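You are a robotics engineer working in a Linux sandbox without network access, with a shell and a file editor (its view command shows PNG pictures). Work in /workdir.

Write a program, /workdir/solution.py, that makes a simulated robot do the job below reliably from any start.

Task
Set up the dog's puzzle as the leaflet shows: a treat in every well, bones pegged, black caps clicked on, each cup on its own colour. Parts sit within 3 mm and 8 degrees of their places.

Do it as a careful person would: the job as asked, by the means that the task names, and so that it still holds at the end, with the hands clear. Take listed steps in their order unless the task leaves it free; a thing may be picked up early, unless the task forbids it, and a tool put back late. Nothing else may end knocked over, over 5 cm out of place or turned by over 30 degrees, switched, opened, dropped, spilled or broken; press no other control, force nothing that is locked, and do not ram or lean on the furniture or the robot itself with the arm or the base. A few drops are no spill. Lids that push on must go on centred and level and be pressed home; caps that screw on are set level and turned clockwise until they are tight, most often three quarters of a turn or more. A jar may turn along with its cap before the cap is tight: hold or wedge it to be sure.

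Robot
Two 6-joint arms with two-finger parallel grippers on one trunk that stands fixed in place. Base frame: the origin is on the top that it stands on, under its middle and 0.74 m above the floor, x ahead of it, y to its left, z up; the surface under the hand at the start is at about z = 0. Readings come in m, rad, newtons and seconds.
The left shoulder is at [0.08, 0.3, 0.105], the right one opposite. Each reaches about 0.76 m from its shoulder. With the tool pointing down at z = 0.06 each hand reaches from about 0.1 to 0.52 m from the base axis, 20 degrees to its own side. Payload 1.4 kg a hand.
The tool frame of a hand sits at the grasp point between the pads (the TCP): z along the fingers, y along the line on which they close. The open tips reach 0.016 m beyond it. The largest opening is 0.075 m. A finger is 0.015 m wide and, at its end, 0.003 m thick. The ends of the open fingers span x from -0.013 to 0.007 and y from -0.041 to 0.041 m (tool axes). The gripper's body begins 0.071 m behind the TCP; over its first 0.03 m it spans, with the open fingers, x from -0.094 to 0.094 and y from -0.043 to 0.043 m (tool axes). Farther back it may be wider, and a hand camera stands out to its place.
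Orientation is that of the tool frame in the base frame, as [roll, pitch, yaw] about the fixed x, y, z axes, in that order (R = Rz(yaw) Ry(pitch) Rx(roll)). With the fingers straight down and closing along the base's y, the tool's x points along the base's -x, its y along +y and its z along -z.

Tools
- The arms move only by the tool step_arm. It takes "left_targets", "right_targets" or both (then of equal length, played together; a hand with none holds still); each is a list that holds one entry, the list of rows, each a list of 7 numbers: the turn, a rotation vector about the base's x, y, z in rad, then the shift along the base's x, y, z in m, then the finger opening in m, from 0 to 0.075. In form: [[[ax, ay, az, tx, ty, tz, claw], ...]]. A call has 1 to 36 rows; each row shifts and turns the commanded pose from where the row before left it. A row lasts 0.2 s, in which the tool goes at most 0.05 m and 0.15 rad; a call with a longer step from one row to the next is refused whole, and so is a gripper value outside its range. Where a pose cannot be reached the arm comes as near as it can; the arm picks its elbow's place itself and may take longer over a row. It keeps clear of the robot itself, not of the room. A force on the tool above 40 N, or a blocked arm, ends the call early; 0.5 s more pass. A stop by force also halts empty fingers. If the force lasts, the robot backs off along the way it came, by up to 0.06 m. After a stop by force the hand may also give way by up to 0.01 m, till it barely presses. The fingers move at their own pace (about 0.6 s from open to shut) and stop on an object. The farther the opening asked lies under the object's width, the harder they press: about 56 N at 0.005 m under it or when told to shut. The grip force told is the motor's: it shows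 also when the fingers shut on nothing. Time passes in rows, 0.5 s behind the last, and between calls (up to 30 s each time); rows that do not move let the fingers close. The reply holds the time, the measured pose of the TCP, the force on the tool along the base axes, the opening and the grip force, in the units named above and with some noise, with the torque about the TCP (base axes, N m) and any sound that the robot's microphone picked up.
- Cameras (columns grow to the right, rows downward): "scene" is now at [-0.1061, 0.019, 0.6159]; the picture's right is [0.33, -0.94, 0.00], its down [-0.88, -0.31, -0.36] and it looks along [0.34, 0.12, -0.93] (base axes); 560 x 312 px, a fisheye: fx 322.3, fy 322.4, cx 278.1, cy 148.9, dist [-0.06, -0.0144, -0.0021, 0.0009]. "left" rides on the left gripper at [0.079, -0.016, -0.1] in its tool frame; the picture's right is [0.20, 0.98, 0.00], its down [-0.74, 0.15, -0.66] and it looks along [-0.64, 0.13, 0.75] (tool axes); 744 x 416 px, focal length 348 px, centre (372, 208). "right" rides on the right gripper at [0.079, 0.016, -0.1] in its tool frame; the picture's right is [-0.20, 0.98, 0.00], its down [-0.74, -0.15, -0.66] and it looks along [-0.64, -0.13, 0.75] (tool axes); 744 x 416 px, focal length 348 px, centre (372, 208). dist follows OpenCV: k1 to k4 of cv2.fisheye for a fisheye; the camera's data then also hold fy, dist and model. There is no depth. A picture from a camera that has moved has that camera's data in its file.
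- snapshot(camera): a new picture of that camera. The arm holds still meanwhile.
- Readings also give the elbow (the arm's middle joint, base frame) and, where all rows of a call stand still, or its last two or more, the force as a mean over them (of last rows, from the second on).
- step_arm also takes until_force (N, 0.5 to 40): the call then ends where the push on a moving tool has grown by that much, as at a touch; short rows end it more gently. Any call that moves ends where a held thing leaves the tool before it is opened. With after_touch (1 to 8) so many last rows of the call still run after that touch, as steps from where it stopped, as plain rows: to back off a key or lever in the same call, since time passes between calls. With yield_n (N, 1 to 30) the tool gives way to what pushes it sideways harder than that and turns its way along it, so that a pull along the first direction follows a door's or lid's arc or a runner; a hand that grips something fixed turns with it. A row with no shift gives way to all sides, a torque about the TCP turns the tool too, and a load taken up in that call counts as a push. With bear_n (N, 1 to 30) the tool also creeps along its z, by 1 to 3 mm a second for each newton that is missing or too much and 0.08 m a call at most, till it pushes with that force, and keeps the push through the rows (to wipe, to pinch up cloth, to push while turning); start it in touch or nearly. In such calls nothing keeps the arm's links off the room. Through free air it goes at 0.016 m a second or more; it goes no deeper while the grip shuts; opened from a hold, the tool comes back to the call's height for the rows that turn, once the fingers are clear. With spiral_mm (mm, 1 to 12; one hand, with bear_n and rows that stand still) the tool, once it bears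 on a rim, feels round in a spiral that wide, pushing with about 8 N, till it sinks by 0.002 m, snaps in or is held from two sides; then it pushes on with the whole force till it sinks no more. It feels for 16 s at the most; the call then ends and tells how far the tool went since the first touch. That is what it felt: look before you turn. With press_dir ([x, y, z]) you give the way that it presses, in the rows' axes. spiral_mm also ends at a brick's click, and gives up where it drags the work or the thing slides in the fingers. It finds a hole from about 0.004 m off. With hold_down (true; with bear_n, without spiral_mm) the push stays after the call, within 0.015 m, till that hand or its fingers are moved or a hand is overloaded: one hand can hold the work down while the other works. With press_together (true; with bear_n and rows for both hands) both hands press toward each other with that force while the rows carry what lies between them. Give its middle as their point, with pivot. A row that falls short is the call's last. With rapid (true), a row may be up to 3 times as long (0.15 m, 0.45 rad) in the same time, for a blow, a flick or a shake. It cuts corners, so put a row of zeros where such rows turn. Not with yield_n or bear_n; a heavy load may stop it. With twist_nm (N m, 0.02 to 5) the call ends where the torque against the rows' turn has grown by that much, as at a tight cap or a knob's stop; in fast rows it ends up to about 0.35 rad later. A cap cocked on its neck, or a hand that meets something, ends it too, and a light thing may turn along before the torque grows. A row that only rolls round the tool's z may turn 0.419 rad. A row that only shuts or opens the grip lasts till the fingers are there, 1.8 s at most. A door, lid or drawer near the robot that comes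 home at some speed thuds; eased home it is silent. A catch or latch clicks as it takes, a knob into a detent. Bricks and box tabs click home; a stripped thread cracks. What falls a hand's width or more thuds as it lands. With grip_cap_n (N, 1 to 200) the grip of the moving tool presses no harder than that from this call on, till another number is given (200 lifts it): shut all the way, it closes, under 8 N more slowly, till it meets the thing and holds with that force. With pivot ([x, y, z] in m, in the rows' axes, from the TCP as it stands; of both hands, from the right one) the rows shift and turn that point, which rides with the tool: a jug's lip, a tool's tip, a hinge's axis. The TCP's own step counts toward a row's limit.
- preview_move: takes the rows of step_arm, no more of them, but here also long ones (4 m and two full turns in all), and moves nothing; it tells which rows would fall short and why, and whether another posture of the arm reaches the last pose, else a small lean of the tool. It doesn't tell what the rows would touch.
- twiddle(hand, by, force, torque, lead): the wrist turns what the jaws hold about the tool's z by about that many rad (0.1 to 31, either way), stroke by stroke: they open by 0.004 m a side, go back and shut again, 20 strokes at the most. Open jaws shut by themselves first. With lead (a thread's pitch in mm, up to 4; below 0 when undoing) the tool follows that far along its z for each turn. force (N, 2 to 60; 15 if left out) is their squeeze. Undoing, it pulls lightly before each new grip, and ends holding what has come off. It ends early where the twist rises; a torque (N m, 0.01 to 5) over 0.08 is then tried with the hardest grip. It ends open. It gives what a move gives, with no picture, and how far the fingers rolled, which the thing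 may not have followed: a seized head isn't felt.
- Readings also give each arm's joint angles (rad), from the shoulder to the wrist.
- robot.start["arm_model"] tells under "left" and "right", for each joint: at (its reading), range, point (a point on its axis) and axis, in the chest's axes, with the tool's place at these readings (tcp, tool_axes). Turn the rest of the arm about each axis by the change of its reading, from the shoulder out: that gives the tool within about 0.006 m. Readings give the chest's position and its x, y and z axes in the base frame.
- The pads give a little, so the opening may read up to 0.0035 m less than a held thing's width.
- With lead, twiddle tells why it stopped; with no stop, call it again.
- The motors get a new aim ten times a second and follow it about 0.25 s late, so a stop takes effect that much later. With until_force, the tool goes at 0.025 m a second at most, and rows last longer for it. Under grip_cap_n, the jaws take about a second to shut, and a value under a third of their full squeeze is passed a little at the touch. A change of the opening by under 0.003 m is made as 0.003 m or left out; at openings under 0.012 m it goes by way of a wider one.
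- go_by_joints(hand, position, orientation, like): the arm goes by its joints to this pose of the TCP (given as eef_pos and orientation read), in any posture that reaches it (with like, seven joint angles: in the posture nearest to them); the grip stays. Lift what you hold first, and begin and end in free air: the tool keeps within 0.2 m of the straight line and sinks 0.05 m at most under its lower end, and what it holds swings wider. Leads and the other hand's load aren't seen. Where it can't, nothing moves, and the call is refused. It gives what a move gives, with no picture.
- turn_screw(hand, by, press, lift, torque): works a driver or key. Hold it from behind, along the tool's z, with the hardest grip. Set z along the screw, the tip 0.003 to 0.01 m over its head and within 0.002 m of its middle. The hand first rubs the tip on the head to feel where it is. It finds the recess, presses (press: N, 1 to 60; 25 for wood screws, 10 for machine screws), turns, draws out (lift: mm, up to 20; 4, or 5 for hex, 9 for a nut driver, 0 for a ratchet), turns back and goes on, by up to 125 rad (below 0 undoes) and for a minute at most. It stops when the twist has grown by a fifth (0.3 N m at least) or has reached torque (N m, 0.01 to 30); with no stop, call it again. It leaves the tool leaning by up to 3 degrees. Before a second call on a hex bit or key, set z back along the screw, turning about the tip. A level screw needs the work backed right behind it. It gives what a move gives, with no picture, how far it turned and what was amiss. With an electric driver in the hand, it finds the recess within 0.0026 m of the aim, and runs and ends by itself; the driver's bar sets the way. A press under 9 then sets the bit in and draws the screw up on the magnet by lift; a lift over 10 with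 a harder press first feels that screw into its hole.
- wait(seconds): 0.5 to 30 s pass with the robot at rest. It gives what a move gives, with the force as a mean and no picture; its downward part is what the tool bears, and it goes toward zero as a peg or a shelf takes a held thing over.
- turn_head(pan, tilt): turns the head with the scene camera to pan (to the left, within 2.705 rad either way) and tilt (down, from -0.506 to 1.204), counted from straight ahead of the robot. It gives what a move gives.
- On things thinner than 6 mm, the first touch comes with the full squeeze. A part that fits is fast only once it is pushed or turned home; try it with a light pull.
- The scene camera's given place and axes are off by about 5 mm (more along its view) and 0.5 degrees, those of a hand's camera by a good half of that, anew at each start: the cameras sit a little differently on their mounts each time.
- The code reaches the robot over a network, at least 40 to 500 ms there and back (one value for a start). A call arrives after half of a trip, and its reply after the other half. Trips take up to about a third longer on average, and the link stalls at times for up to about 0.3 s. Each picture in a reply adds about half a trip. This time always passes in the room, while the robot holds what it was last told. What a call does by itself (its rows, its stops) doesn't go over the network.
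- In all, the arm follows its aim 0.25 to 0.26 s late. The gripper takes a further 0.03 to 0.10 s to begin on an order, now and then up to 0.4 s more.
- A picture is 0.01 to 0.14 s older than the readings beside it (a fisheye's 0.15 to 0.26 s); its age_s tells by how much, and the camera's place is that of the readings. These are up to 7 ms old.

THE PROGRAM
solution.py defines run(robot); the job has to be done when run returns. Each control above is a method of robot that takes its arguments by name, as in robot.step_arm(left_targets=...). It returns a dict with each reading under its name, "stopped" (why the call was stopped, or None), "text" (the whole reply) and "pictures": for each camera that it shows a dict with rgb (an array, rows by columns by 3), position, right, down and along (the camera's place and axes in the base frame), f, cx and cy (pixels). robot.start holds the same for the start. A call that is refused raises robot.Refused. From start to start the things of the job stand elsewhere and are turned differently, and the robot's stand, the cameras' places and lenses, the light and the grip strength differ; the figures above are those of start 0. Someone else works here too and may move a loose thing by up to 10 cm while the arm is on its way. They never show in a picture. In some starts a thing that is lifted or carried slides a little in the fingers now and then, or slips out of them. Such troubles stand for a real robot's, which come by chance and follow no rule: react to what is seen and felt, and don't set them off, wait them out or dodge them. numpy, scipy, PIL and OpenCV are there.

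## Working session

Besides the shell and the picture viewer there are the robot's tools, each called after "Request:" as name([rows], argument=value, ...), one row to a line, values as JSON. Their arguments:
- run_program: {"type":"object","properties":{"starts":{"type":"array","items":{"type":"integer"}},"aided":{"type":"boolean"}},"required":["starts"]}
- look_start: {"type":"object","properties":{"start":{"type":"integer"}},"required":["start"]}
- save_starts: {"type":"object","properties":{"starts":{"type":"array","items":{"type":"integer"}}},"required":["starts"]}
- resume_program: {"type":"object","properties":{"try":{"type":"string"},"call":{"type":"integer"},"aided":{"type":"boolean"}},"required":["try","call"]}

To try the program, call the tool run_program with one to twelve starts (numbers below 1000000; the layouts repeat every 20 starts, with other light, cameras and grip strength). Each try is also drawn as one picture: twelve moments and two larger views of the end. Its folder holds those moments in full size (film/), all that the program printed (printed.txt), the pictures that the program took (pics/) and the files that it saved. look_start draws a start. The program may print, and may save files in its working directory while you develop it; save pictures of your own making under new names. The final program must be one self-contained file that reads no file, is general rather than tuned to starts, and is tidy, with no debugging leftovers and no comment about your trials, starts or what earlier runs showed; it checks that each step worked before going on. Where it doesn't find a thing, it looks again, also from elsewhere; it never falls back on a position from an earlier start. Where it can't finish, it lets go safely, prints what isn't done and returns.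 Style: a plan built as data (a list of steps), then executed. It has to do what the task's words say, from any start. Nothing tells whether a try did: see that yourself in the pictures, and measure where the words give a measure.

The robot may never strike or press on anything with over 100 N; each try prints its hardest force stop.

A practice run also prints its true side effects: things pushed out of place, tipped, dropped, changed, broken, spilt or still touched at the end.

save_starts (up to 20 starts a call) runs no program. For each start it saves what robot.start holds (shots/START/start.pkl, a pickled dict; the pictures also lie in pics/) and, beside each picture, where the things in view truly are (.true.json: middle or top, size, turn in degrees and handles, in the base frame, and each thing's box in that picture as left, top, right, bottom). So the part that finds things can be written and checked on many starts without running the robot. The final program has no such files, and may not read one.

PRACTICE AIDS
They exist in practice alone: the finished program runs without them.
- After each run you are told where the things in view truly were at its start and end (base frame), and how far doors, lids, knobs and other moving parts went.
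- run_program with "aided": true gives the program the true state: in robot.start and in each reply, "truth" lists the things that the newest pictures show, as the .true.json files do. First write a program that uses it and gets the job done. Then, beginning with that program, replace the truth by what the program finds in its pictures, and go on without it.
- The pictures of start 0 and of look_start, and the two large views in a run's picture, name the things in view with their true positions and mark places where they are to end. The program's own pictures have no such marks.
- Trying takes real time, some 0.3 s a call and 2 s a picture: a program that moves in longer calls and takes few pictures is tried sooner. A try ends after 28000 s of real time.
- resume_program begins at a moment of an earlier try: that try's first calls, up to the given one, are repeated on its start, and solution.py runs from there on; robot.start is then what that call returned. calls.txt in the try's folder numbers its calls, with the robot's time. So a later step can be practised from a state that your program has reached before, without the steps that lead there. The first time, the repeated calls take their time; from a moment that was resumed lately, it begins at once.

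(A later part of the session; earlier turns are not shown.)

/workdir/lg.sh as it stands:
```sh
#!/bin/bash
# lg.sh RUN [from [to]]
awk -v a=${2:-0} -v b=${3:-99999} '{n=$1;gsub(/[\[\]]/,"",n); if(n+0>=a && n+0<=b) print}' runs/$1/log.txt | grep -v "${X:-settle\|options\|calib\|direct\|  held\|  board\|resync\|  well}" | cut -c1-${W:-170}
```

Request:
run_program(starts=[147,174,139,166,129,115,160,176,143,201,210,213], aided=true)

```text
start 147: the program ran to its end; ended at 995 s after 425 calls; force stops 0; side effects: none; picture: runs/026_start147/film.png
truly, at the start (base frame, m): marrow treat middle [0.262, 0.371, 0.013], turned 46.0 degrees; marrow treat middle [0.115, 0.108, 0.009], turned 61.0 degrees; marrow treat middle [0.236, 0.236, 0.018], turned 31.0 degrees; marrow treat middle [0.199, 0.142, 0.018], turned -15.0 degrees; marrow treat middle [0.331, 0.357, 0.018], turned -64.0 degrees; marrow treat middle [0.39, 0.318, 0.018], turned -64.0 degrees; marrow treat middle [0.364, 0.252, 0.018], turned -55.0 degrees; marrow treat middle [0.499, 0.253, 0.018], turned -175.0 degrees; green puzzle cup middle [0.492, 0.134, 0.03], turned 2.0 degrees; red puzzle cup middle [0.478, 0.338, 0.03], turned -99.0 degrees; yellow puzzle cup middle [0.408, 0.188, 0.03], turned 75.0 degrees; purple puzzle cup middle [0.388, 0.383, 0.025], turned -95.0 degrees; bone paddle middle [0.481, -0.333, 0.021], turned -144.0 degrees; lock peg middle [0.452, 0.029, 0.028], turned -161.0 degrees; bone paddle middle [0.307, -0.37, 0.021], turned -1.0 degrees; lock peg middle [0.319, -0.277, 0.028], turned -41.0 degrees
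truly, at the end (base frame, m): green puzzle cup middle [0.254, 0.071, 0.06], turned -43.0 degrees; red puzzle cup middle [0.254, 0.004, 0.06], turned -162.0 degrees; yellow puzzle cup middle [0.255, -0.064, 0.06], turned 39.0 degrees; purple puzzle cup middle [0.254, -0.131, 0.06], turned 103.0 degrees; bone paddle middle [0.347, 0.038, 0.051], turned -90.0 degrees; lock peg middle [0.325, -0.098, 0.046], turned 168.0 degrees; bone paddle middle [0.348, -0.099, 0.051], turned -90.0 degrees; lock peg middle [0.325, 0.038, 0.046], turned -44.0 degrees; black post cap middle [0.358, 0.038, 0.073], turned -76.0 degrees; black post cap middle [0.358, -0.098, 0.073], turned 48.0 degrees
calls 425 cpu 66 MB 210

start 174: the program ran to its end; ended at 1751 s after 587 calls; force stops 0; side effects: none; picture: runs/026_start174/film.png
truly, at the start (base frame, m): marrow treat middle [0.114, 0.222, 0.011], turned 97.0 degrees; marrow treat middle [0.217, 0.193, 0.018], turned 155.0 degrees; marrow treat middle [0.132, 0.162, 0.018], turned -12.0 degrees; marrow treat middle [0.433, 0.398, 0.018], turned -143.0 degrees; marrow treat middle [0.383, 0.277, 0.018], turned 24.0 degrees; marrow treat middle [0.269, 0.275, 0.018], turned -52.0 degrees; green puzzle cup middle [0.409, 0.161, 0.03], turned -64.0 degrees; red puzzle cup middle [0.325, 0.31, 0.03], turned -90.0 degrees; yellow puzzle cup middle [0.428, -0.056, 0.03], turned 12.0 degrees; purple puzzle cup middle [0.305, 0.375, 0.03], turned 161.0 degrees; bone paddle middle [0.424, -0.215, 0.021], turned -81.0 degrees; lock peg middle [0.427, 0.039, 0.028], turned 71.0 degrees; bone paddle middle [0.293, -0.332, 0.021], turned 61.0 degrees; lock peg middle [0.356, -0.23, 0.028], turned 172.0 degrees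; black post cap middle [0.056, -0.156, 0.009], turned -141.0 degrees; black post cap middle [0.191, -0.339, 0.018], turned 89.0 degrees
truly, at the end (base frame, m): green puzzle cup middle [0.205, 0.122, 0.06], turned -141.0 degrees; red puzzle cup middle [0.204, 0.053, 0.06], turned -155.0 degrees; yellow puzzle cup middle [0.204, -0.013, 0.06], turned 75.0 degrees; purple puzzle cup middle [0.204, -0.081, 0.06], turned 45.0 degrees; bone paddle middle [0.298, -0.048, 0.051], turned -90.0 degrees; lock peg middle [0.276, -0.048, 0.046], turned 157.0 degrees; bone paddle middle [0.297, 0.088, 0.051], turned -90.0 degrees; lock peg middle [0.276, 0.088, 0.046], turned 159.0 degrees; black post cap middle [0.308, 0.088, 0.073], turned -48.0 degrees; black post cap middle [0.308, -0.048, 0.073], turned -169.0 degrees
treat 8: the left arm stopped: out of reach
treat 8: the right arm stopped: out of reach
treat 8: the left arm stopped: out of reach
cap 1: the left arm stopped: out of reach
cap 1: the left arm stopped: out of reach
cap 1: the left arm stopped: out of reach
calls 587 cpu 170 MB 209

start 139: the program ran to its end; ended at 1268 s after 519 calls; force stops 0; side effects: none; picture: runs/026_start139/film.png
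truly, at the start (base frame, m): marrow treat middle [0.094, 0.041, 0.009], turned -1.0 degrees; marrow treat middle [0.24, 0.295, 0.018], turned 67.0 degrees; marrow treat middle [0.25, 0.137, 0.018], turned -43.0 degrees; marrow treat middle [0.276, 0.2, 0.018], turned -64.0 degrees; marrow treat middle [0.358, 0.177, 0.018], turned -42.0 degrees; marrow treat middle [0.311, 0.327, 0.011], turned -2.0 degrees; marrow treat middle [0.335, 0.253, 0.018], turned -85.0 degrees; marrow treat middle [0.453, 0.17, 0.018], turned 115.0 degrees; green puzzle cup middle [0.45, 0.061, 0.03], turned 102.0 degrees; red puzzle cup middle [0.401, 0.324, 0.027], turned 133.0 degrees; yellow puzzle cup middle [0.349, 0.117, 0.03], turned 52.0 degrees; purple puzzle cup middle [0.513, 0.201, 0.027], turned -3.0 degrees; bone paddle middle [0.455, -0.33, 0.021], turned -90.0 degrees; lock peg middle [0.427, -0.205, 0.028], turned 156.0 degrees; bone paddle middle [0.37, -0.33, 0.021], turned -90.0 degrees; lock peg middle [0.412, -0.434, 0.028], turned 8.0 degrees
truly, at the end (base frame, m): green puzzle cup middle [0.254, 0.021, 0.06], turned 54.0 degrees; red puzzle cup middle [0.255, -0.046, 0.06], turned 16.0 degrees; yellow puzzle cup middle [0.254, -0.113, 0.06], turned 23.0 degrees; purple puzzle cup middle [0.254, -0.183, 0.06], turned -32.0 degrees; bone paddle middle [0.347, -0.012, 0.051], turned -89.0 degrees; lock peg middle [0.325, -0.012, 0.046], turned 139.0 degrees; bone paddle middle [0.347, -0.147, 0.051], turned -90.0 degrees; lock peg middle [0.326, -0.147, 0.046], turned 32.0 degrees; black post cap middle [0.358, -0.148, 0.073], turned 117.0 degrees; black post cap middle [0.358, -0.012, 0.073], turned -143.0 degrees
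peg 2: the right arm stopped: stopped in row 6 (right hand): the held thing left the tool; the commanded pose is now the measured one
peg 2: the peg doesn't go in
calls 519 cpu 83 MB 209

start 166: the program ran to its end; ended at 948 s after 421 calls; force stops 0; side effects: none; picture: runs/026_start166/film.png
truly, at the start (base frame, m): marrow treat middle [0.239, 0.615, 0.018], turned -90.0 degrees; marrow treat middle [0.231, 0.448, 0.018], turned -90.0 degrees; marrow treat middle [0.383, 0.681, 0.011], turned -173.0 degrees; marrow treat middle [0.446, 0.679, 0.011], turned 0.0 degrees; marrow treat middle [0.319, 0.515, 0.018], turned 156.0 degrees; marrow treat middle [0.293, 0.444, 0.018], turned -90.0 degrees; green puzzle cup middle [0.442, 0.422, 0.03], turned 113.0 degrees; red puzzle cup middle [0.41, 0.552, 0.03], turned 158.0 degrees; yellow puzzle cup middle [0.455, 0.283, 0.03], turned 52.0 degrees; purple puzzle cup middle [0.487, 0.585, 0.03], turned -114.0 degrees; bone paddle middle [0.392, 0.034, 0.021], turned 4.0 degrees; lock peg middle [0.437, 0.139, 0.028], turned 174.0 degrees; bone paddle middle [0.344, -0.089, 0.021], turned 80.0 degrees; lock peg middle [0.284, 0.08, 0.028], turned 65.0 degrees; black post cap middle [0.118, 0.104, 0.009], turned 102.0 degrees; black post cap middle [0.087, 0.046, 0.009], turned -178.0 degrees
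truly, at the end (base frame, m): green puzzle cup middle [0.254, 0.371, 0.06], turned 121.0 degrees; red puzzle cup middle [0.254, 0.304, 0.06], turned 126.0 degrees; yellow puzzle cup middle [0.254, 0.235, 0.06], turned 43.0 degrees; purple puzzle cup middle [0.254, 0.168, 0.06], turned 177.0 degrees; bone paddle middle [0.348, 0.338, 0.051], turned -91.0 degrees; lock peg middle [0.326, 0.202, 0.046], turned -158.0 degrees; bone paddle middle [0.348, 0.202, 0.051], turned -90.0 degrees; lock peg middle [0.326, 0.338, 0.046], turned 106.0 degrees; black post cap middle [0.358, 0.338, 0.073], turned -177.0 degrees; black post cap middle [0.358, 0.202, 0.073], turned 164.0 degrees
calls 421 cpu 60 MB 209

start 129: the program ran to its end; ended at 1034 s after 423 calls; force stops 0; side effects: none; picture: runs/026_start129/film.png
truly, at the start (base frame, m): marrow treat middle [0.277, 0.375, 0.011], turned 0.0 degrees; marrow treat middle [0.232, 0.301, 0.018], turned 118.0 degrees; marrow treat middle [0.205, 0.189, 0.018], turned -25.0 degrees; marrow treat middle [0.184, 0.108, 0.018], turned -107.0 degrees; marrow treat middle [0.371, 0.305, 0.018], turned -134.0 degrees; marrow treat middle [0.292, 0.261, 0.018], turned -90.0 degrees; marrow treat middle [0.341, 0.255, 0.018], turned 29.0 degrees; marrow treat middle [0.335, 0.358, 0.018], turned 9.0 degrees; green puzzle cup middle [0.483, 0.108, 0.03], turned 23.0 degrees; red puzzle cup middle [0.464, 0.223, 0.03], turned 115.0 degrees; yellow puzzle cup middle [0.319, 0.159, 0.03], turned 123.0 degrees; purple puzzle cup middle [0.441, 0.307, 0.03], turned -4.0 degrees; bone paddle middle [0.455, -0.28, 0.021], turned -90.0 degrees; lock peg middle [0.476, 0.02, 0.028], turned -62.0 degrees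; bone paddle middle [0.37, -0.28, 0.021], turned -90.0 degrees; lock peg middle [0.291, -0.372, 0.028], turned 26.0 degrees
truly, at the end (base frame, m): green puzzle cup middle [0.255, 0.072, 0.06], turned -23.0 degrees; red puzzle cup middle [0.254, 0.004, 0.06], turned 63.0 degrees; yellow puzzle cup middle [0.254, -0.065, 0.06], turned 88.0 degrees; purple puzzle cup middle [0.254, -0.131, 0.06], turned -61.0 degrees; bone paddle middle [0.347, -0.098, 0.051], turned -90.0 degrees; lock peg middle [0.325, -0.098, 0.046], turned -36.0 degrees; bone paddle middle [0.347, 0.038, 0.051], turned -90.0 degrees; lock peg middle [0.326, 0.038, 0.046], turned 42.0 degrees; black post cap middle [0.358, 0.038, 0.073], turned 174.0 degrees; black post cap middle [0.358, -0.098, 0.073], turned -28.0 degrees
calls 423 cpu 61 MB 209

start 115: the program ran to its end; ended at 2698 s after 1095 calls; force stops 0; side effects: none; picture: runs/026_start115/film.png
truly, at the start (base frame, m): marrow treat middle [0.209, 0.1, 0.018], turned 8.0 degrees; marrow treat middle [0.114, -0.132, 0.011], turned -91.0 degrees; marrow treat middle [0.026, -0.113, 0.009], turned -7.0 degrees; marrow treat middle [0.19, 0.008, 0.018], turned -103.0 degrees; marrow treat middle [0.294, 0.098, 0.018], turned -89.0 degrees; marrow treat middle [0.275, -0.027, 0.018], turned -57.0 degrees; marrow treat middle [0.352, 0.126, 0.011], turned -3.0 degrees; marrow treat middle [0.246, 0.084, 0.018], turned 180.0 degrees; green puzzle cup middle [0.35, -0.067, 0.03], turned -46.0 degrees; red puzzle cup middle [0.325, 0.032, 0.03], turned 97.0 degrees; yellow puzzle cup middle [0.425, -0.283, 0.03], turned -38.0 degrees; purple puzzle cup middle [0.398, 0.054, 0.03], turned -45.0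 degrees; bone paddle middle [0.435, -0.619, 0.021], turned 170.0 degrees; lock peg middle [0.37, -0.452, 0.028], turned 27.0 degrees; bone paddle middle [0.268, -0.626, 0.021], turned 92.0 degrees; lock peg middle [0.342, -0.583, 0.028], turned 58.0 degrees
truly, at the end (base frame, m): green puzzle cup middle [0.204, -0.177, 0.06], turned -43.0 degrees; red puzzle cup middle [0.204, -0.246, 0.06], turned 37.0 degrees; yellow puzzle cup middle [0.205, -0.314, 0.06], turned -149.0 degrees; purple puzzle cup middle [0.204, -0.382, 0.06], turned -156.0 degrees; bone paddle middle [0.298, -0.347, 0.051], turned -90.0 degrees; lock peg middle [0.276, -0.211, 0.046], turned 47.0 degrees; bone paddle middle [0.297, -0.211, 0.051], turned -92.0 degrees; lock peg middle [0.276, -0.347, 0.046], turned 109.0 degrees; black post cap middle [0.308, -0.212, 0.073], turned -18.0 degrees; black post cap middle [0.308, -0.348, 0.073], turned 76.0 degrees; brown carton right bottom flap middle [-0.042, 0.8, 0.005], turned to -0.0 degrees (shut 90.0, open 0.0); red tape gun middle [0.069, 0.627, 0.029], turned 5.0 degrees; brown carton back bottom flap middle [-0.046, 0.835, 0.011], turned to 0.0 degrees (shut 90.0, open 0.0); address label middle [0.135, 0.48, 0.075], turned -90.0 degrees; label feeder middle [0.161, 0.48, 0.038], turned -90.0 degrees
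truly, parts that move: brown carton right bottom flap turns from 90 (shut) to 0 (open) degrees: -0 at the start, -0 to -0 on the way, -0 at the end; brown carton back bottom flap turns from 90 (shut) to 0 (open) degrees: 0 at the start, 0 to 0 on the way, 0 at the end; brown carton back top flap turns from 90 (shut) to 0 (open) degrees: 0 at the start, 0 to 0 on the way, 0 at the end
treat 5: the treat is not where it was seen
treat 8: the treat is not where it was seen
bone 1: the right arm stopped: stopped in row 7 (right hand): the held thing left the tool; the commanded pose is now the measured one
cap 1: the cap is not where it was seen
peg 1: the peg doesn't go in
peg 1: the peg doesn't go in
peg 1: the peg doesn't go in
peg 1: the peg doesn't go in
peg 1: the peg doesn't go in
peg 1: the peg doesn't go in
peg 1: the peg doesn't go in
peg 1: the peg doesn't go in
calls 1095 cpu 207 MB 264

start 160: the program ran to its end; ended at 1150 s after 474 calls; force stops 0; side effects: none; picture: runs/026_start160/film.png
truly, at the start (base frame, m): marrow treat middle [0.111, 0.127, 0.009], turned 135.0 degrees; marrow treat middle [0.168, 0.105, 0.013], turned -76.0 degrees; marrow treat middle [0.228, 0.188, 0.018], turned -128.0 degrees; marrow treat middle [0.28, 0.215, 0.018], turned 166.0 degrees; marrow treat middle [0.515, 0.297, 0.011], turned 96.0 degrees; marrow treat middle [0.289, 0.358, 0.018], turned -173.0 degrees; marrow treat middle [0.422, 0.375, 0.011], turned 178.0 degrees; marrow treat middle [0.29, 0.266, 0.018], turned -47.0 degrees; green puzzle cup middle [0.45, 0.17, 0.03], turned -90.0 degrees; red puzzle cup middle [0.381, 0.22, 0.03], turned 21.0 degrees; yellow puzzle cup middle [0.488, 0.018, 0.03], turned 1.0 degrees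; purple puzzle cup middle [0.365, 0.371, 0.027], turned 114.0 degrees; bone paddle middle [0.455, -0.28, 0.021], turned -90.0 degrees; lock peg middle [0.426, -0.021, 0.028], turned 149.0 degrees; bone paddle middle [0.37, -0.28, 0.021], turned -90.0 degrees; lock peg middle [0.286, -0.375, 0.028], turned -60.0 degrees
truly, at the end (base frame, m): green puzzle cup middle [0.254, 0.072, 0.06], turned -123.0 degrees; red puzzle cup middle [0.254, 0.004, 0.06], turned -28.0 degrees; yellow puzzle cup middle [0.254, -0.065, 0.06], turned 8.0 degrees; purple puzzle cup middle [0.254, -0.133, 0.06], turned -21.0 degrees; bone paddle middle [0.347, 0.038, 0.051], turned -90.0 degrees; lock peg middle [0.326, -0.097, 0.046], turned 107.0 degrees; bone paddle middle [0.347, -0.097, 0.051], turned -91.0 degrees; lock peg middle [0.325, 0.038, 0.046], turned -47.0 degrees; black post cap middle [0.358, -0.098, 0.073], turned 116.0 degrees; black post cap middle [0.358, 0.038, 0.073], turned -8.0 degrees
treat 5: the treat is not where it was seen
calls 474 cpu 84 MB 209

start 176: the program ran to its end; ended at 997 s after 402 calls; force stops 0; side effects: none; picture: runs/026_start176/film.png
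truly, at the start (base frame, m): marrow treat middle [0.099, 0.183, 0.009], turned 93.0 degrees; marrow treat middle [0.248, 0.254, 0.018], turned -134.0 degrees; marrow treat middle [0.053, 0.099, 0.009], turned 83.0 degrees; marrow treat middle [0.231, 0.148, 0.018], turned -90.0 degrees; marrow treat middle [0.368, 0.201, 0.018], turned -168.0 degrees; marrow treat middle [0.361, 0.334, 0.018], turned -90.0 degrees; marrow treat middle [0.298, 0.205, 0.018], turned -90.0 degrees; marrow treat middle [0.293, 0.144, 0.018], turned -90.0 degrees; green puzzle cup middle [0.484, 0.093, 0.03], turned -131.0 degrees; red puzzle cup middle [0.394, 0.266, 0.03], turned 24.0 degrees; yellow puzzle cup middle [0.465, -0.035, 0.03], turned 139.0 degrees; purple puzzle cup middle [0.48, 0.262, 0.03], turned -3.0 degrees; bone paddle middle [0.481, -0.314, 0.021], turned -170.0 degrees; lock peg middle [0.454, -0.234, 0.028], turned -74.0 degrees; bone paddle middle [0.37, -0.28, 0.021], turned -90.0 degrees; lock peg middle [0.308, -0.265, 0.028], turned -96.0 degrees
truly, at the end (base frame, m): green puzzle cup middle [0.255, 0.071, 0.06], turned -105.0 degrees; red puzzle cup middle [0.255, 0.004, 0.06], turned -28.0 degrees; yellow puzzle cup middle [0.255, -0.063, 0.06], turned 151.0 degrees; purple puzzle cup middle [0.254, -0.133, 0.06], turned -78.0 degrees; bone paddle middle [0.348, -0.098, 0.051], turned -90.0 degrees; lock peg middle [0.326, 0.039, 0.046], turned -82.0 degrees; bone paddle middle [0.348, 0.039, 0.051], turned -91.0 degrees; lock peg middle [0.326, -0.098, 0.046], turned -111.0 degrees; black post cap middle [0.358, 0.038, 0.073], turned -153.0 degrees; black post cap middle [0.358, -0.098, 0.073], turned 115.0 degrees
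calls 402 cpu 62 MB 209

start 143: the program ran to its end; ended at 1120 s after 493 calls; force stops 0; side effects: none; picture: runs/026_start143/film.png
truly, at the start (base frame, m): marrow treat middle [0.263, 0.205, 0.018], turned 177.0 degrees; marrow treat middle [0.264, 0.243, 0.018], turned -3.0 degrees; marrow treat middle [0.199, 0.188, 0.018], turned -173.0 degrees; marrow treat middle [0.129, 0.159, 0.009], turned -48.0 degrees; marrow treat middle [0.446, 0.322, 0.018], turned 179.0 degrees; marrow treat middle [0.289, 0.288, 0.018], turned 170.0 degrees; marrow treat middle [0.313, 0.33, 0.018], turned -144.0 degrees; marrow treat middle [0.293, 0.144, 0.018], turned -90.0 degrees; green puzzle cup middle [0.486, -0.122, 0.03], turned -6.0 degrees; red puzzle cup middle [0.45, 0.245, 0.03], turned -54.0 degrees; yellow puzzle cup middle [0.474, 0.072, 0.03], turned 120.0 degrees; purple puzzle cup middle [0.372, 0.195, 0.03], turned 131.0 degrees; bone paddle middle [0.408, -0.247, 0.021], turned 155.0 degrees; lock peg middle [0.422, -0.111, 0.028], turned -136.0 degrees; bone paddle middle [0.343, -0.384, 0.021], turned -48.0 degrees; lock peg middle [0.305, -0.29, 0.028], turned -90.0 degrees
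truly, at the end (base frame, m): marrow treat middle [0.255, 0.071, 0.027], turned 165.0 degrees; green puzzle cup middle [0.255, 0.072, 0.06], turned 55.0 degrees; red puzzle cup middle [0.255, 0.003, 0.06], turned -109.0 degrees; yellow puzzle cup middle [0.255, -0.064, 0.06], turned 62.0 degrees; purple puzzle cup middle [0.255, -0.131, 0.06], turned 87.0 degrees; bone paddle middle [0.348, 0.038, 0.051], turned -91.0 degrees; lock peg middle [0.326, 0.038, 0.046], turned -170.0 degrees; bone paddle middle [0.348, -0.098, 0.051], turned -90.0 degrees; lock peg middle [0.326, -0.098, 0.046], turned -92.0 degrees; black post cap middle [0.358, 0.038, 0.073], turned -57.0 degrees; black post cap middle [0.358, -0.098, 0.073], turned 36.0 degrees
treat 4: the treat is not where it was seen
cap 2: the cap doesn't go in
calls 493 cpu 81 MB 209

start 201: the program ran to its end; ended at 1152 s after 368 calls; force stops 0; side effects: none; picture: runs/026_start201/film.png
truly, at the start (base frame, m): marrow treat middle [0.272, 0.202, 0.018], turned 80.0 degrees; marrow treat middle [0.246, 0.373, 0.012], turned -16.0 degrees; marrow treat middle [0.125, 0.119, 0.009], turned 20.0 degrees; marrow treat middle [0.246, 0.25, 0.018], turned 0.0 degrees; marrow treat middle [0.52, 0.268, 0.011], turned -90.0 degrees; marrow treat middle [0.427, 0.313, 0.018], turned -116.0 degrees; marrow treat middle [0.354, 0.351, 0.018], turned 59.0 degrees; marrow treat middle [0.293, 0.144, 0.018], turned -90.0 degrees; green puzzle cup middle [0.46, 0.075, 0.03], turned -13.0 degrees; red puzzle cup middle [0.49, 0.198, 0.03], turned 5.0 degrees; yellow puzzle cup middle [0.425, 0.162, 0.03], turned 13.0 degrees; purple puzzle cup middle [0.368, 0.276, 0.03], turned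 162.0 degrees; bone paddle middle [0.497, -0.361, 0.021], turned -170.0 degrees; lock peg middle [0.448, -0.151, 0.028], turned -158.0 degrees; bone paddle middle [0.37, -0.28, 0.021], turned -90.0 degrees; lock peg middle [0.44, -0.253, 0.028], turned -167.0 degrees
truly, at the end (base frame, m): marrow treat middle [0.36, 0.073, 0.027], turned 37.0 degrees; marrow treat middle [0.254, 0.072, 0.027], turned 138.0 degrees; marrow treat middle [0.359, -0.134, 0.027], turned -58.0 degrees; marrow treat middle [0.358, 0.003, 0.027], turned -41.0 degrees; marrow treat middle [0.359, -0.062, 0.027], turned 167.0 degrees; marrow treat middle [0.254, 0.003, 0.027], turned -13.0 degrees; green puzzle cup middle [0.46, 0.075, 0.03], turned -13.0 degrees; red puzzle cup middle [0.49, 0.198, 0.03], turned 5.0 degrees; yellow puzzle cup middle [0.425, 0.162, 0.03], turned 12.0 degrees; purple puzzle cup middle [0.368, 0.276, 0.03], turned 161.0 degrees; bone paddle middle [0.348, -0.1, 0.051], turned -78.0 degrees; lock peg middle [0.448, -0.151, 0.028], turned -158.0 degrees; bone paddle middle [0.348, 0.038, 0.051], turned -90.0 degrees; lock peg middle [0.44, -0.253, 0.028], turned -167.0 degrees; black post cap middle [0.358, 0.038, 0.073], turned 124.0 degrees; black post cap middle [0.138, -0.29, 0.009], turned 153.0 degrees
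cap 2: no arm can move the cap
cap 2: the cap is not where it was seen
cap 2: the cap is not where it was seen
cap 2: no arm can move the cap
cap 2: no arm can move the cap
cap 2: no arm can move the cap
cap 2: no arm can move the cap
cap 2: no arm can move the cap
cap 2: no arm can move the cap
cap 2: no arm can move the cap
cap 2: no arm can move the cap
cap 2: no arm can move the cap
cap 2: no arm can move the cap
cap 2: no arm can move the cap
cap 2: no arm can move the cap
Not done: cap 2, peg 1, peg 2, purple cup, yellow cup, red cup, green cup
calls 368 cpu 157 MB 211

start 210: the program ran to its end; ended at 1202 s after 449 calls; force stops 0; side effects: none; picture: runs/026_start210/film.png
truly, at the start (base frame, m): marrow treat middle [0.169, -0.024, 0.013], turned -7.0 degrees; marrow treat middle [0.159, -0.089, 0.011], turned 94.0 degrees; marrow treat middle [0.259, 0.158, 0.018], turned 21.0 degrees; marrow treat middle [0.262, 0.036, 0.018], turned 174.0 degrees; marrow treat middle [0.302, 0.158, 0.018], turned -127.0 degrees; marrow treat middle [0.387, 0.114, 0.018], turned -104.0 degrees; marrow treat middle [0.298, 0.005, 0.018], turned -90.0 degrees; marrow treat middle [0.293, -0.056, 0.018], turned -90.0 degrees; green puzzle cup middle [0.45, -0.069, 0.03], turned -91.0 degrees; red puzzle cup middle [0.324, 0.058, 0.03], turned 89.0 degrees; yellow puzzle cup middle [0.353, -0.042, 0.03], turned 111.0 degrees; purple puzzle cup middle [0.419, 0.045, 0.03], turned -40.0 degrees; bone paddle middle [0.455, -0.48, 0.021], turned -90.0 degrees; lock peg middle [0.437, -0.35, 0.028], turned -43.0 degrees; bone paddle middle [0.37, -0.48, 0.021], turned -90.0 degrees; black post cap middle [0.093, -0.461, 0.009], turned -156.0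 degrees
truly, at the end (base frame, m): green puzzle cup middle [0.254, -0.128, 0.06], turned -56.0 degrees; red puzzle cup middle [0.255, -0.196, 0.06], turned 69.0 degrees; yellow puzzle cup middle [0.254, -0.264, 0.06], turned 113.0 degrees; purple puzzle cup middle [0.254, -0.332, 0.06], turned -112.0 degrees; bone paddle middle [0.348, -0.298, 0.051], turned -90.0 degrees; lock peg middle [0.326, -0.162, 0.046], turned -30.0 degrees; bone paddle middle [0.348, -0.162, 0.051], turned -91.0 degrees; lock peg middle [0.326, -0.298, 0.046], turned 99.0 degrees; black post cap middle [0.358, -0.162, 0.073], turned 28.0 degrees; black post cap middle [0.358, -0.298, 0.073], turned -46.0 degrees
treat 2: the right arm stopped: stopped in row 7 (right hand): the held thing left the tool; the commanded pose is now the measured one
calls 449 cpu 84 MB 209

start 213: the program ran to its end; ended at 1032 s after 430 calls; force stops 0; side effects: none; picture: runs/026_start213/film.png
truly, at the start (base frame, m): marrow treat middle [0.183, 0.131, 0.011], turned -2.0 degrees; marrow treat middle [0.16, -0.114, 0.018], turned 168.0 degrees; marrow treat middle [0.218, 0.066, 0.018], turned 42.0 degrees; marrow treat middle [0.077, -0.124, 0.009], turned 88.0 degrees; marrow treat middle [0.467, -0.035, 0.011], turned 89.0 degrees; marrow treat middle [0.3, -0.055, 0.018], turned -75.0 degrees; marrow treat middle [0.248, -0.075, 0.018], turned -33.0 degrees; marrow treat middle [0.35, -0.056, 0.018], turned -148.0 degrees; green puzzle cup middle [0.421, -0.165, 0.03], turned 113.0 degrees; red puzzle cup middle [0.448, 0.077, 0.03], turned -26.0 degrees; yellow puzzle cup middle [0.398, -0.335, 0.03], turned 49.0 degrees; purple puzzle cup middle [0.349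, 0.079, 0.03], turned 13.0 degrees; bone paddle middle [0.436, -0.621, 0.021], turned -86.0 degrees; lock peg middle [0.389, -0.273, 0.028], turned 166.0 degrees; bone paddle middle [0.32, -0.53, 0.021], turned -90.0 degrees; lock peg middle [0.253, -0.572, 0.028], turned -115.0 degrees
truly, at the end (base frame, m): marrow treat middle [0.203, -0.178, 0.027], turned 44.0 degrees; marrow treat middle [0.308, -0.384, 0.027], turned 109.0 degrees; marrow treat middle [0.204, -0.314, 0.027], turned 22.0 degrees; marrow treat middle [0.204, -0.247, 0.027], turned 142.0 degrees; marrow treat middle [0.308, -0.311, 0.027], turned -105.0 degrees; marrow treat middle [0.204, -0.382, 0.027], turned -163.0 degrees; green puzzle cup middle [0.204, -0.178, 0.06], turned 72.0 degrees; red puzzle cup middle [0.204, -0.247, 0.06], turned -87.0 degrees; yellow puzzle cup middle [0.204, -0.314, 0.06], turned 8.0 degrees; purple puzzle cup middle [0.204, -0.381, 0.06], turned -18.0 degrees; bone paddle middle [0.298, -0.348, 0.051], turned -89.0 degrees; lock peg middle [0.276, -0.212, 0.046], turned 155.0 degrees; bone paddle middle [0.298, -0.212, 0.051], turned -90.0 degrees; lock peg middle [0.275, -0.348, 0.046], turned -57.0 degrees; black post cap middle [0.308, -0.348, 0.073], turned 39.0 degrees; black post cap middle [0.308, -0.212, 0.073], turned 72.0 degrees
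treat 1: the treat is not where it was seen
calls 430 cpu 69 MB 209
```

```bash
cd /workdir; n=$(grep -n "== cap 2" runs/026_start201/log.txt | head -1 | sed 's/.*\[\([0-9]*\)\].*/\1/'); echo $n; ./lg.sh 026_start201 $n | head -70; ./lg.sh 026_start201 0 80 | head -30
```

```text
264
[264] == cap 2 cpu 46
[264]   way inf after 11 []
[264]   way inf after 7 []
[266]   seen cap 0.66 [ 127.  -299.4    9.2] tilt 178 moved [-1.  -0.   0.2]
[266]   way inf after 0 []
[266]   way inf after 8 []
[266] !! cap 2: no arm can move the cap
[270] == cap 2 cpu 53
[270]   way 0.05 after 1 [('r', 37, [350, -109])]
[272]     truth-found [-144.1   11.8  -11.5] tilt 180
[272]   seen cap 0.17 [ 282.1 -301.8   20.5] tilt 90 moved [ 0.8 -6.8  2.5]
[272] !! cap 2: the cap is not where it was seen
[275] == cap 2 cpu 57
[275]   way 0.05 after 1 [('r', 37, [350, -109])]
[277]     truth-found [ 64.6 280.5  54.9] tilt 0
[277]   seen cap 0.30 [ 293.4 -242.5   18.1] tilt 179 moved [10.2 -7.7  0.1]
[279]     truth-found [-150.3  -56.1  -11.5] tilt 180
[279]   seen cap 0.11 [ 288.3 -233.9   20.5] tilt 90 moved [5.1 0.9 2.5]
[279] !! cap 2: the cap is not where it was seen
[282] == cap 2 cpu 62
[282]   way inf after 11 []
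[282]   way inf after 7 []
[285]     truth-found [230.9 337.2  63.7] tilt 0
[285]   seen cap 0.61 [ 127.1 -299.2    9.3] tilt 178 moved [-0.9  0.2  0.3]
[285]   way inf after 0 []
[285]   way inf after 9 []
[285] !! cap 2: no arm can move the cap
[289] == cap 2 cpu 70
[289]   way inf after 11 []
[289]   way inf after 7 []
[292]     truth-found [230.9 337.1  63.8] tilt 0
[292]   seen cap 0.63 [ 127.1 -299.1    9.2] tilt 178 moved [-1.   0.3  0.2]
[292]   way inf after 0 []
[292]   way inf after 9 []
[292] !! cap 2: no arm can move the cap
[296] == cap 2 cpu 77
[296]   way inf after 11 []
[296]   way inf after 7 []
[299]     truth-found [231.1 337.5  63.8] tilt 0
[299]   seen cap 0.64 [ 126.9 -299.5    9.2] tilt 178 moved [-1.1 -0.   0.2]
[299]   way inf after 0 []
[299]   way inf after 8 []
[299] !! cap 2: no arm can move the cap
[303] == cap 2 cpu 85
[303]   way inf after 11 []
[303]   way inf after 7 []
[306]     truth-found [231.  337.   63.8] tilt 0
[306]   seen cap 0.67 [ 127.  -299.     9.2] tilt 178 moved [-1.   0.4  0.2]
[306]   way inf after 0 []
[306]   way inf after 8 []
[306] !! cap 2: no arm can move the cap
[310] == cap 2 cpu 93
[310]   way inf after 11 []
[310]   way inf after 7 []
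[313]     truth-found [230.9 337.3  63.8] tilt 0
[313]   seen cap 0.64 [ 127.1 -299.3    9.2] tilt 178 moved [-0.9  0.1  0.2]
[313]   way inf after 0 []
[313]   way inf after 9 []
[313] !! cap 2: no arm can move the cap
[317] == cap 2 cpu 101
[317]   way inf after 11 []
[317]   way inf after 7 []
[320]     truth-found [231.  337.1  63.7] tilt 0
[320]   seen cap 0.64 [ 127.  -299.1    9.3] tilt 178 moved [-1.   0.4  0.3]
[320]   way inf after 0 []
[320]   way inf after 9 []
[320] !! cap 2: no arm can move the cap
[324] == cap 2 cpu 109
[324]   way inf after 11 []
[324]   way inf after 7 []
[9] weakest ring 0.34
[9] board [299.7 -40.5  39. ] -0.7375971733821655 0.8452762908087453 [100.1 100.   99.8]
[9] == treat 1 cpu 4
[9]   way 0.03 after 1 [('r', 36, [350, -145])]
[24]  gains right [105.4 100.   93.9]
[24]   way 0.04 after 1 [('r', 36, [350, -145])]
[26]     truth-found [ 5.3  5.6 -0.1] tilt 0
[26]   seen treat 0.86 [119.7 113.4   9.1] tilt 0 moved [-2.2  1.3  0.1]
[26]   way -0.65 after 1 [('r', 37, [350, -145])]
[26]   take right grasp 37 cost -0.65 q [1.4 0.7 1.1 1.3 1.5 0.1]
[29]   grip gap 20.5 in hand [-2.4 -0.4 14.2] 7.1
[31]     truth-found [ 4.2  4.8 -1.8] tilt 0
[33]     truth-found [ 7.6 11.   1.8] tilt 1
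[33]   miss 1.3
[38]     truth-found [ 9.9 11.1  0.7] tilt 0
[39] == treat 2 cpu 11
[39]   way 0.08 after 1 [('l', 38, [351, -73])]
[55]  gains left [ 98.8 100.   98.6]
[55]   way 0.08 after 1 [('l', 38, [351, -73])]
[57]     truth-found [ 6.1 11.2 -0. ] tilt 0
[57]   seen treat 1.08 [420.9 301.8  18. ] tilt 0 moved [-6.8  0.7  0. ]
[57]   way -0.62 after 1 [('l', 38, [351, -73])]
[57]   take left grasp 38 cost -0.62 q [-0.   0.3  1.7  0.9  1.6  0. ]
[60]   grip gap 20.2 in hand [-0.5  0.4 15.5] 8.4
[62]     truth-found [ 4.1 10.7  3.5] tilt 0
[64]     truth-found [ 7.1 11.4  0.7] tilt 0
[64]   miss 3.6
[70]     truth-found [ 8.8 10.9  0.9] tilt 0
[71] == treat 3 cpu 19
[71]   way 0.04 after 1 [('l', 37, [352, -9])]
```

```bash
cd /workdir; cat t17.py t18.py; cat kv.py; cat t21.py
```

```text
"""t17.py run n : plan for the part of the inspect at call n"""
from dev import *
import t6,glob
core.log=lambda *a:print(*a) if 'way' in a[0] else 0
for it in sys.argv[1:]:
    r,n=it.split(':');r='020_start'+r if r.isdigit() else r;n=int(n)
    S=max(s for s in (int(f.split('_')[-1][:-4]) for f in glob.glob(f'runs/{r}/state_*.pkl')) if s<=n);job=state(r,S)
    for s in job.plan: s.__dict__.setdefault('placed',False)
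    k=[k for k in kept(r) if k[0]=='inspect' and k[1]==n][0];g=k[3][1];p=measure(unpacked(k[2]),g,.006+1.5*g.doubt,job.table,job.board)
    print('==',it,p.kind.name,'%.2f'%p.score,p.pose[0]*1000,'tilt %d sag %.1f'%(np.degrees(p.tilt),p.sag*1000));p.doubt=.002
    job.loose=[o for o in job.loose if not overlap(o,g)]+[p];step=[s for s in job.plan if not s.done and s.kind is p.kind][0]
    for a in job.arms: a.q=Job.PARKED
    m=job.choose_move(p,step)
    if m is None or os.environ.get('WHY'): t6.why(job,p)
    if m: print('   cost %.2f'%m.cost,'leans %d %d'%tuple(np.degrees(angle_between(-x[1][:,2],Z)) for x in (m.take,m.leave)))
"""t18.py run:n ... : margins of the roomiest grasps, on a fine grid"""
from dev import *
import glob
def load(it):
    r,n=it.split(':');r='020_start'+r if r.isdigit() else r;n=int(n)
    S=max(s for s in (int(f.split('_')[-1][:-4]) for f in glob.glob(f'runs/{r}/state_*.pkl')) if s<=n);job=state(r,S)
    for s in job.plan: s.__dict__.setdefault('placed',False)
    k=[k for k in kept(r) if k[0]=='inspect' and k[1]==n][0];g=k[3][1];p=measure(unpacked(k[2]),g,.006+1.5*g.doubt,job.table,job.board);p.doubt=.002
    job.loose=[o for o in job.loose if not overlap(o,g)]+[p];step=[s for s in job.plan if not s.done and s.kind is p.kind][0]
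    for a in job.arms: a.q=Job.PARKED
    return job,p,step
if __name__=='__main__':
  for it in sys.argv[1:]:
    job,p,step=load(it);room=job.room(p);kind=p.kind;out=[];print('==',it,p.pose[0]*1000,p.pose[1][:,2])
    for a in job.arms:
      for pitch in np.radians(np.arange(-180,180,5)):
        axes=tool_axes(0,pitch);drop=max(axes[2]@(PAD-c) for c in (PAD_TIP_NEAR,PAD_TIP_FAR));h,w=(kind.floor+drop,kind.width) if abs(pitch)<1.7 else kind.waist
        for spin in np.radians(np.arange(0,360,5)):
            tool=chain(p.pose,chain((np.zeros(3),about_z(spin)),(Z*h-axes@PAD,axes)))
            lean=angle_between(-tool[1][:,2],Z)
            if lean>1.1: continue
            M=[];P=hand_points(w+.012);f=P[:,2]>-.03
            for pose in (tool,backed_off(tool,.02),backed_off(tool,.04),shifted(tool,Z*.04)):
                q=a.joints(pose)
                if q is None or joint_margins(q).min()<.09: break
                s,m=room_to_spare(room,a,q,P);M.append([s[f].min(),m[f].min(),np.minimum(s,m)[~f].min(),room_to_itself(a.hand,q,w+.012)])
            else:
                M=np.array(M)*1000;m=M.min(0)
                if m[0]>0 and m[1]>-6: out.append((min(m[2]-4,m[3]-8),a.hand,np.degrees(pitch),np.degrees(spin),np.degrees(lean),np.degrees(np.arcsin(tool[1][2,1])),m,M[:,3]))
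    out.sort(key=lambda o:-o[0])
    for h in SIDE:
        for o in [o for o in out if o[1]==h][:8]: print('%.1f %s pitch %.0f spin %.0f lean %.0f ytilt %.0f'%o[:6],*o[6:])
"""kv.py run tags [from to] : sheet of kept views"""
from dev import *
from dims import sheet
def tile(k,size=260,full=False):
    tag,n,v,things,truth,board=k;v=unpacked(v)
    items=[(t.kind.shape,t.pose) if isinstance(t,Part) else t for t in things]
    if full or tag in('board','survey'):
        s=-1 if v.fisheye is None else 1.33;h,w=v.hidden.shape;M=np.array([[s,0,w-1 if s<0 else 0],[0,s,h-1 if s<0 else 0.]],float);dim=(744,416)
    else:
        ctr=v.project(items[0][1][0]);r=max(np.abs(v.project(carry(items[0][1],things[0].kind.shape.corners))-ctr).max()+14,55);s=size/2/r
        M=np.array([[-s,0,size/2+s*ctr[0]],[0,-s,size/2+s*ctr[1]]]);dim=(size,size)
    im=cv2.warpAffine(np.uint8(v.rgb[...,::-1]),M,dim,flags=cv2.INTER_CUBIC)
    if tag=='survey':
        for t in things:
            if t.score>.22: q=np.int32(M@[*v.project(t.pose[0]),1]);cv2.putText(im,t.kind.name[:2]+'%d'%(t.score*100),(int(q[0])+4,int(q[1])-5),0,.36,(0,255,255),1);cv2.circle(im,tuple(map(int,q)),1,(255,0,255),-1)
    elif DOTS:
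      for shape,pose in items:
        for q in cast(v,shape,pose)[1]: cv2.circle(im,tuple(map(int,(M@[*q,1])*16)),10,(255,255,0),-1,cv2.LINE_AA,4)
    cv2.putText(im,f'{n} {tag}',(3,13),0,.45,(0,255,255),1)
    return im
DOTS=not os.environ.get('ND')
if __name__=='__main__':
    a=sys.argv;lo,hi=(int(a[3]),int(a[4])) if len(a)>4 else (0,1e9);full=bool(os.environ.get('FULL'))
    K=[k for r in a[1].split(',') for k in kept(r) if k[0] in a[2].split(',') and lo<=k[1]<=hi]
    if os.environ.get('KIND'): K=[k for k in K if isinstance(k[3][0],Part) and os.environ['KIND'] in k[3][0].kind.name]
    big=full or any(k[0] in('board','survey') for k in K)
    sheet([tile(k,full=big) for k in K[:6 if big else 24]],2 if big else 6)
import kv
from kv import *
r=sys.argv[1];K=kept(r);T=[]
for n in map(int,sys.argv[2:]):
    T+=[tile(k,full=True) for k in K if k[1]==n][:1]
sheet(T,2)
```

```bash
cd /workdir; python3 t18.py 026_start201:266; python3 t21.py 026_start201 266 270; grep -h "seen cap" runs/021_start21/log.txt runs/020_start1/log.txt; grep -h -A4 "seen cap" runs/021_start21/log.txt | grep "way\|take"; cat t6.py
```

```text
== 026_start201:266 [ 127.  -299.4    9.3] [-0. -0. -1.]
-13.4 left pitch -130 spin 335 lean 51 ytilt -1 [ 2.2 13.3 -9.4 14.4] [14.4 24.1 31.3 19.5]
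-13.8 left pitch -130 spin 330 lean 51 ytilt -1 [ 2.2 13.5 -9.8  9.1] [ 9.1 19.  29.7 19. ]
-14.1 left pitch -130 spin 325 lean 51 ytilt -1 [  2.1  13.7 -10.1   3.9] [ 3.9 13.9 27.7 14.6]
-16.5 left pitch 135 spin 165 lean 46 ytilt 0 [  3.3  -0.6 -12.5  21. ] [21.1 27.4 33.6 21. ]
-18.4 left pitch -135 spin 330 lean 46 ytilt -1 [  2.3  15.4 -14.4  -0.5] [-0.5  8.8 22.5 10.8]
-18.5 left pitch -130 spin 320 lean 51 ytilt -1 [  2.1  14.2 -14.5  -1.1] [-1.1  8.8 22.9 10.4]
-19.6 left pitch -125 spin 310 lean 56 ytilt -1 [  2.   14.  -15.6  -1.6] [-1.6  8.5 22.7  9.7]
-20.1 left pitch -125 spin 325 lean 56 ytilt -1 [  2.1  12.  -16.1  13.6] [13.6 24.  29.1 18.8]
-6.2 right pitch 145 spin 235 lean 36 ytilt -1 [ 3.3  5.7 -2.2  9.4] [22.8 23.  19.3  9.4]
-6.8 right pitch 150 spin 215 lean 31 ytilt -1 [ 3.6  9.2 -2.8  3.8] [ 3.8  6.7 10.3  6.5]
-8.0 right pitch 145 spin 240 lean 36 ytilt -1 [ 3.3  5.7 -4.   9.3] [24.5 21.1 18.6  9.3]
-8.6 right pitch 145 spin 265 lean 35 ytilt -2 [ 3.2  7.6 -4.6  0.6] [ 5.6  6.5 11.   0.6]
-8.7 right pitch 150 spin 210 lean 31 ytilt -1 [ 3.6  9.8 -2.4 -0.7] [-0.7  2.7  6.6  2.2]
-9.4 right pitch 145 spin 245 lean 36 ytilt -1 [ 3.2  5.7 -5.4  8.4] [21.8 19.  17.8  8.4]
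-9.7 right pitch 145 spin 260 lean 35 ytilt -2 [ 3.2  6.7 -5.7  5.2] [11.  11.3 13.1  5.2]
-10.1 right pitch 145 spin 250 lean 36 ytilt -1 [ 3.2  5.8 -6.1  7.6] [18.6 16.6 16.6  7.6]
[250]   seen cap 0.73 [ 186.8 -210.6   18. ] tilt 0 moved [ 3.9 -1.9  0. ]
[272]   seen cap 0.72 [ 137.5 -288.7    9.3] tilt 178 moved [-4.7  2.4  0.3]
[274]   seen cap 0.77 [ 137.8 -288.8    9.2] tilt 178 moved [ 0.3 -0.1 -0.1]
[288]   seen cap 0.66 [ 298.6 -371.7   20.5] tilt 90 moved [-1.4  8.3  0. ]
[303]   seen cap 0.91 [ 296.1 -377.    18.1] tilt 0 moved [-3.9  3.   0.1]
[299]   seen cap 0.70 [ 188.7 -206.5   18.4] tilt 0 moved [ 7.8 -3.9  0.4]
[325]   seen cap 0.64 [ 141.7 -288.3   10.1] tilt 179 moved [ 1.6 -1.3  1.1]
[342]   seen cap 0.59 [ 150.8 -297.    10.3] tilt 179 moved [ 2.6 -1.8  1.3]
[359]   seen cap 0.59 [ 364.1 -335.8   20.5] tilt 90 moved [ 4.1  4.2 -0. ]
[375]   seen cap 0.80 [ 355.2 -339.6   18.5] tilt 0 moved [-4.8  0.4  0.5]
[250]   way -0.47 after 1 [('r', 38, [361, 36])]
[250]   take right grasp 38 cost -0.47 q [ 0.6 -0.5  2.4  1.1  1.7  0.6]
[272]   way inf after 0 []
[272]   way 17.84 after 10 [('r', 65, [299, -380]), ('r', 48, [299, -380]), ('r', 37, [361, -99])]
[274]   way inf after 0 []
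[274]   way 11.30 after 9 [('r', 64, [299, -380]), ('r', 47, [299, -380]), ('r', 37, [361, -99])]
[274]   take right grasp 64 cost 5.69 q [-0.1  0.1  2.2  1.4  1.5  0.1]
[288]   way inf after 0 []
[288]   way 2.10 after 1 [('r', 48, [299, -380]), ('r', 32, [361, -99])]
[288]   take right grasp 48 cost 0.45 q [-0.7  0.4  1.7  1.4  1.2  0.8]
[303]   way -0.65 after 1 [('r', 37, [361, -99])]
[303]   take right grasp 37 cost -0.65 q [-0.3 -0.   2.   1.   1.5 -0. ]
from t5 import *
def why(job,p):
    room=job.room(p)
    for s in job.stations(p,room):
      for a in job.arms:
        st,b,c=s.table(a)
        for g in np.argsort(c)[:5]:
            if c[g]==np.inf: break
            sp=b[g].argmin();tool=chain(s.pose,(s.grasps.points[g,sp],s.grasps.axes[g,sp]));gap=s.grasps.widths[g]+FINGER_PLAY;P=hand_points(gap);f=P[:,2]>-.03;o=''
            for pose in (tool,backed_off(tool,.02),backed_off(tool,.04),shifted(tool,Z*.04)):
                q=a.joints(pose)
                if q is None: o+=' X';continue
                W=carry(pose,P);R={'col':Room(room.columns,[],[]),**{'box%d'%i:Room(np.zeros((0,5)),[x],[]) for i,x in enumerate(room.boxes)},'trunk':TRUNK,'mat':Room(np.zeros((0,5)),[room.mat])}
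                D={k:r.distances(W,floor=-1) for k,r in R.items()};D['floor']=W[:,2]
                for m,n in ((f,'f'),(~f,'b')):
                    k=min(D,key=lambda k:D[k][m].min())
                    if D[k][m].min()<.006: o+=' %s:%s %.1f'%(n,k,D[k][m].min()*1000)
                it=room_to_itself(a.hand,q,gap)
                o+=' self %.0f'%(it*1000)*int(it<.015)+' |'
            print('   ',a.hand,g,'%.1f'%c[g],'lean %d'%np.degrees(angle_between(-tool[1][:,2],Z)),'camside %d'%np.sign(-tool[1][2,0]),o)
if __name__=='__main__':
  for it in sys.argv[1:]:
    n,x,y=map(int,it.split(','));job,T=lay(n);job.loose=true_parts(job,T)
    for a in job.arms: a.refused=[]
    p=min(job.loose,key=lambda p:norm(p.pose[0][:2]*1000-[x,y]));job.loose=[o for o in job.loose if o.kind is not TREAT]
    print(n,p.kind.name,p.pose[0]*1000,[(np.int32(b[0][0]*1000),np.int32(b[1]*1000)) for b in job.table.boxes]);why(job,p)
```

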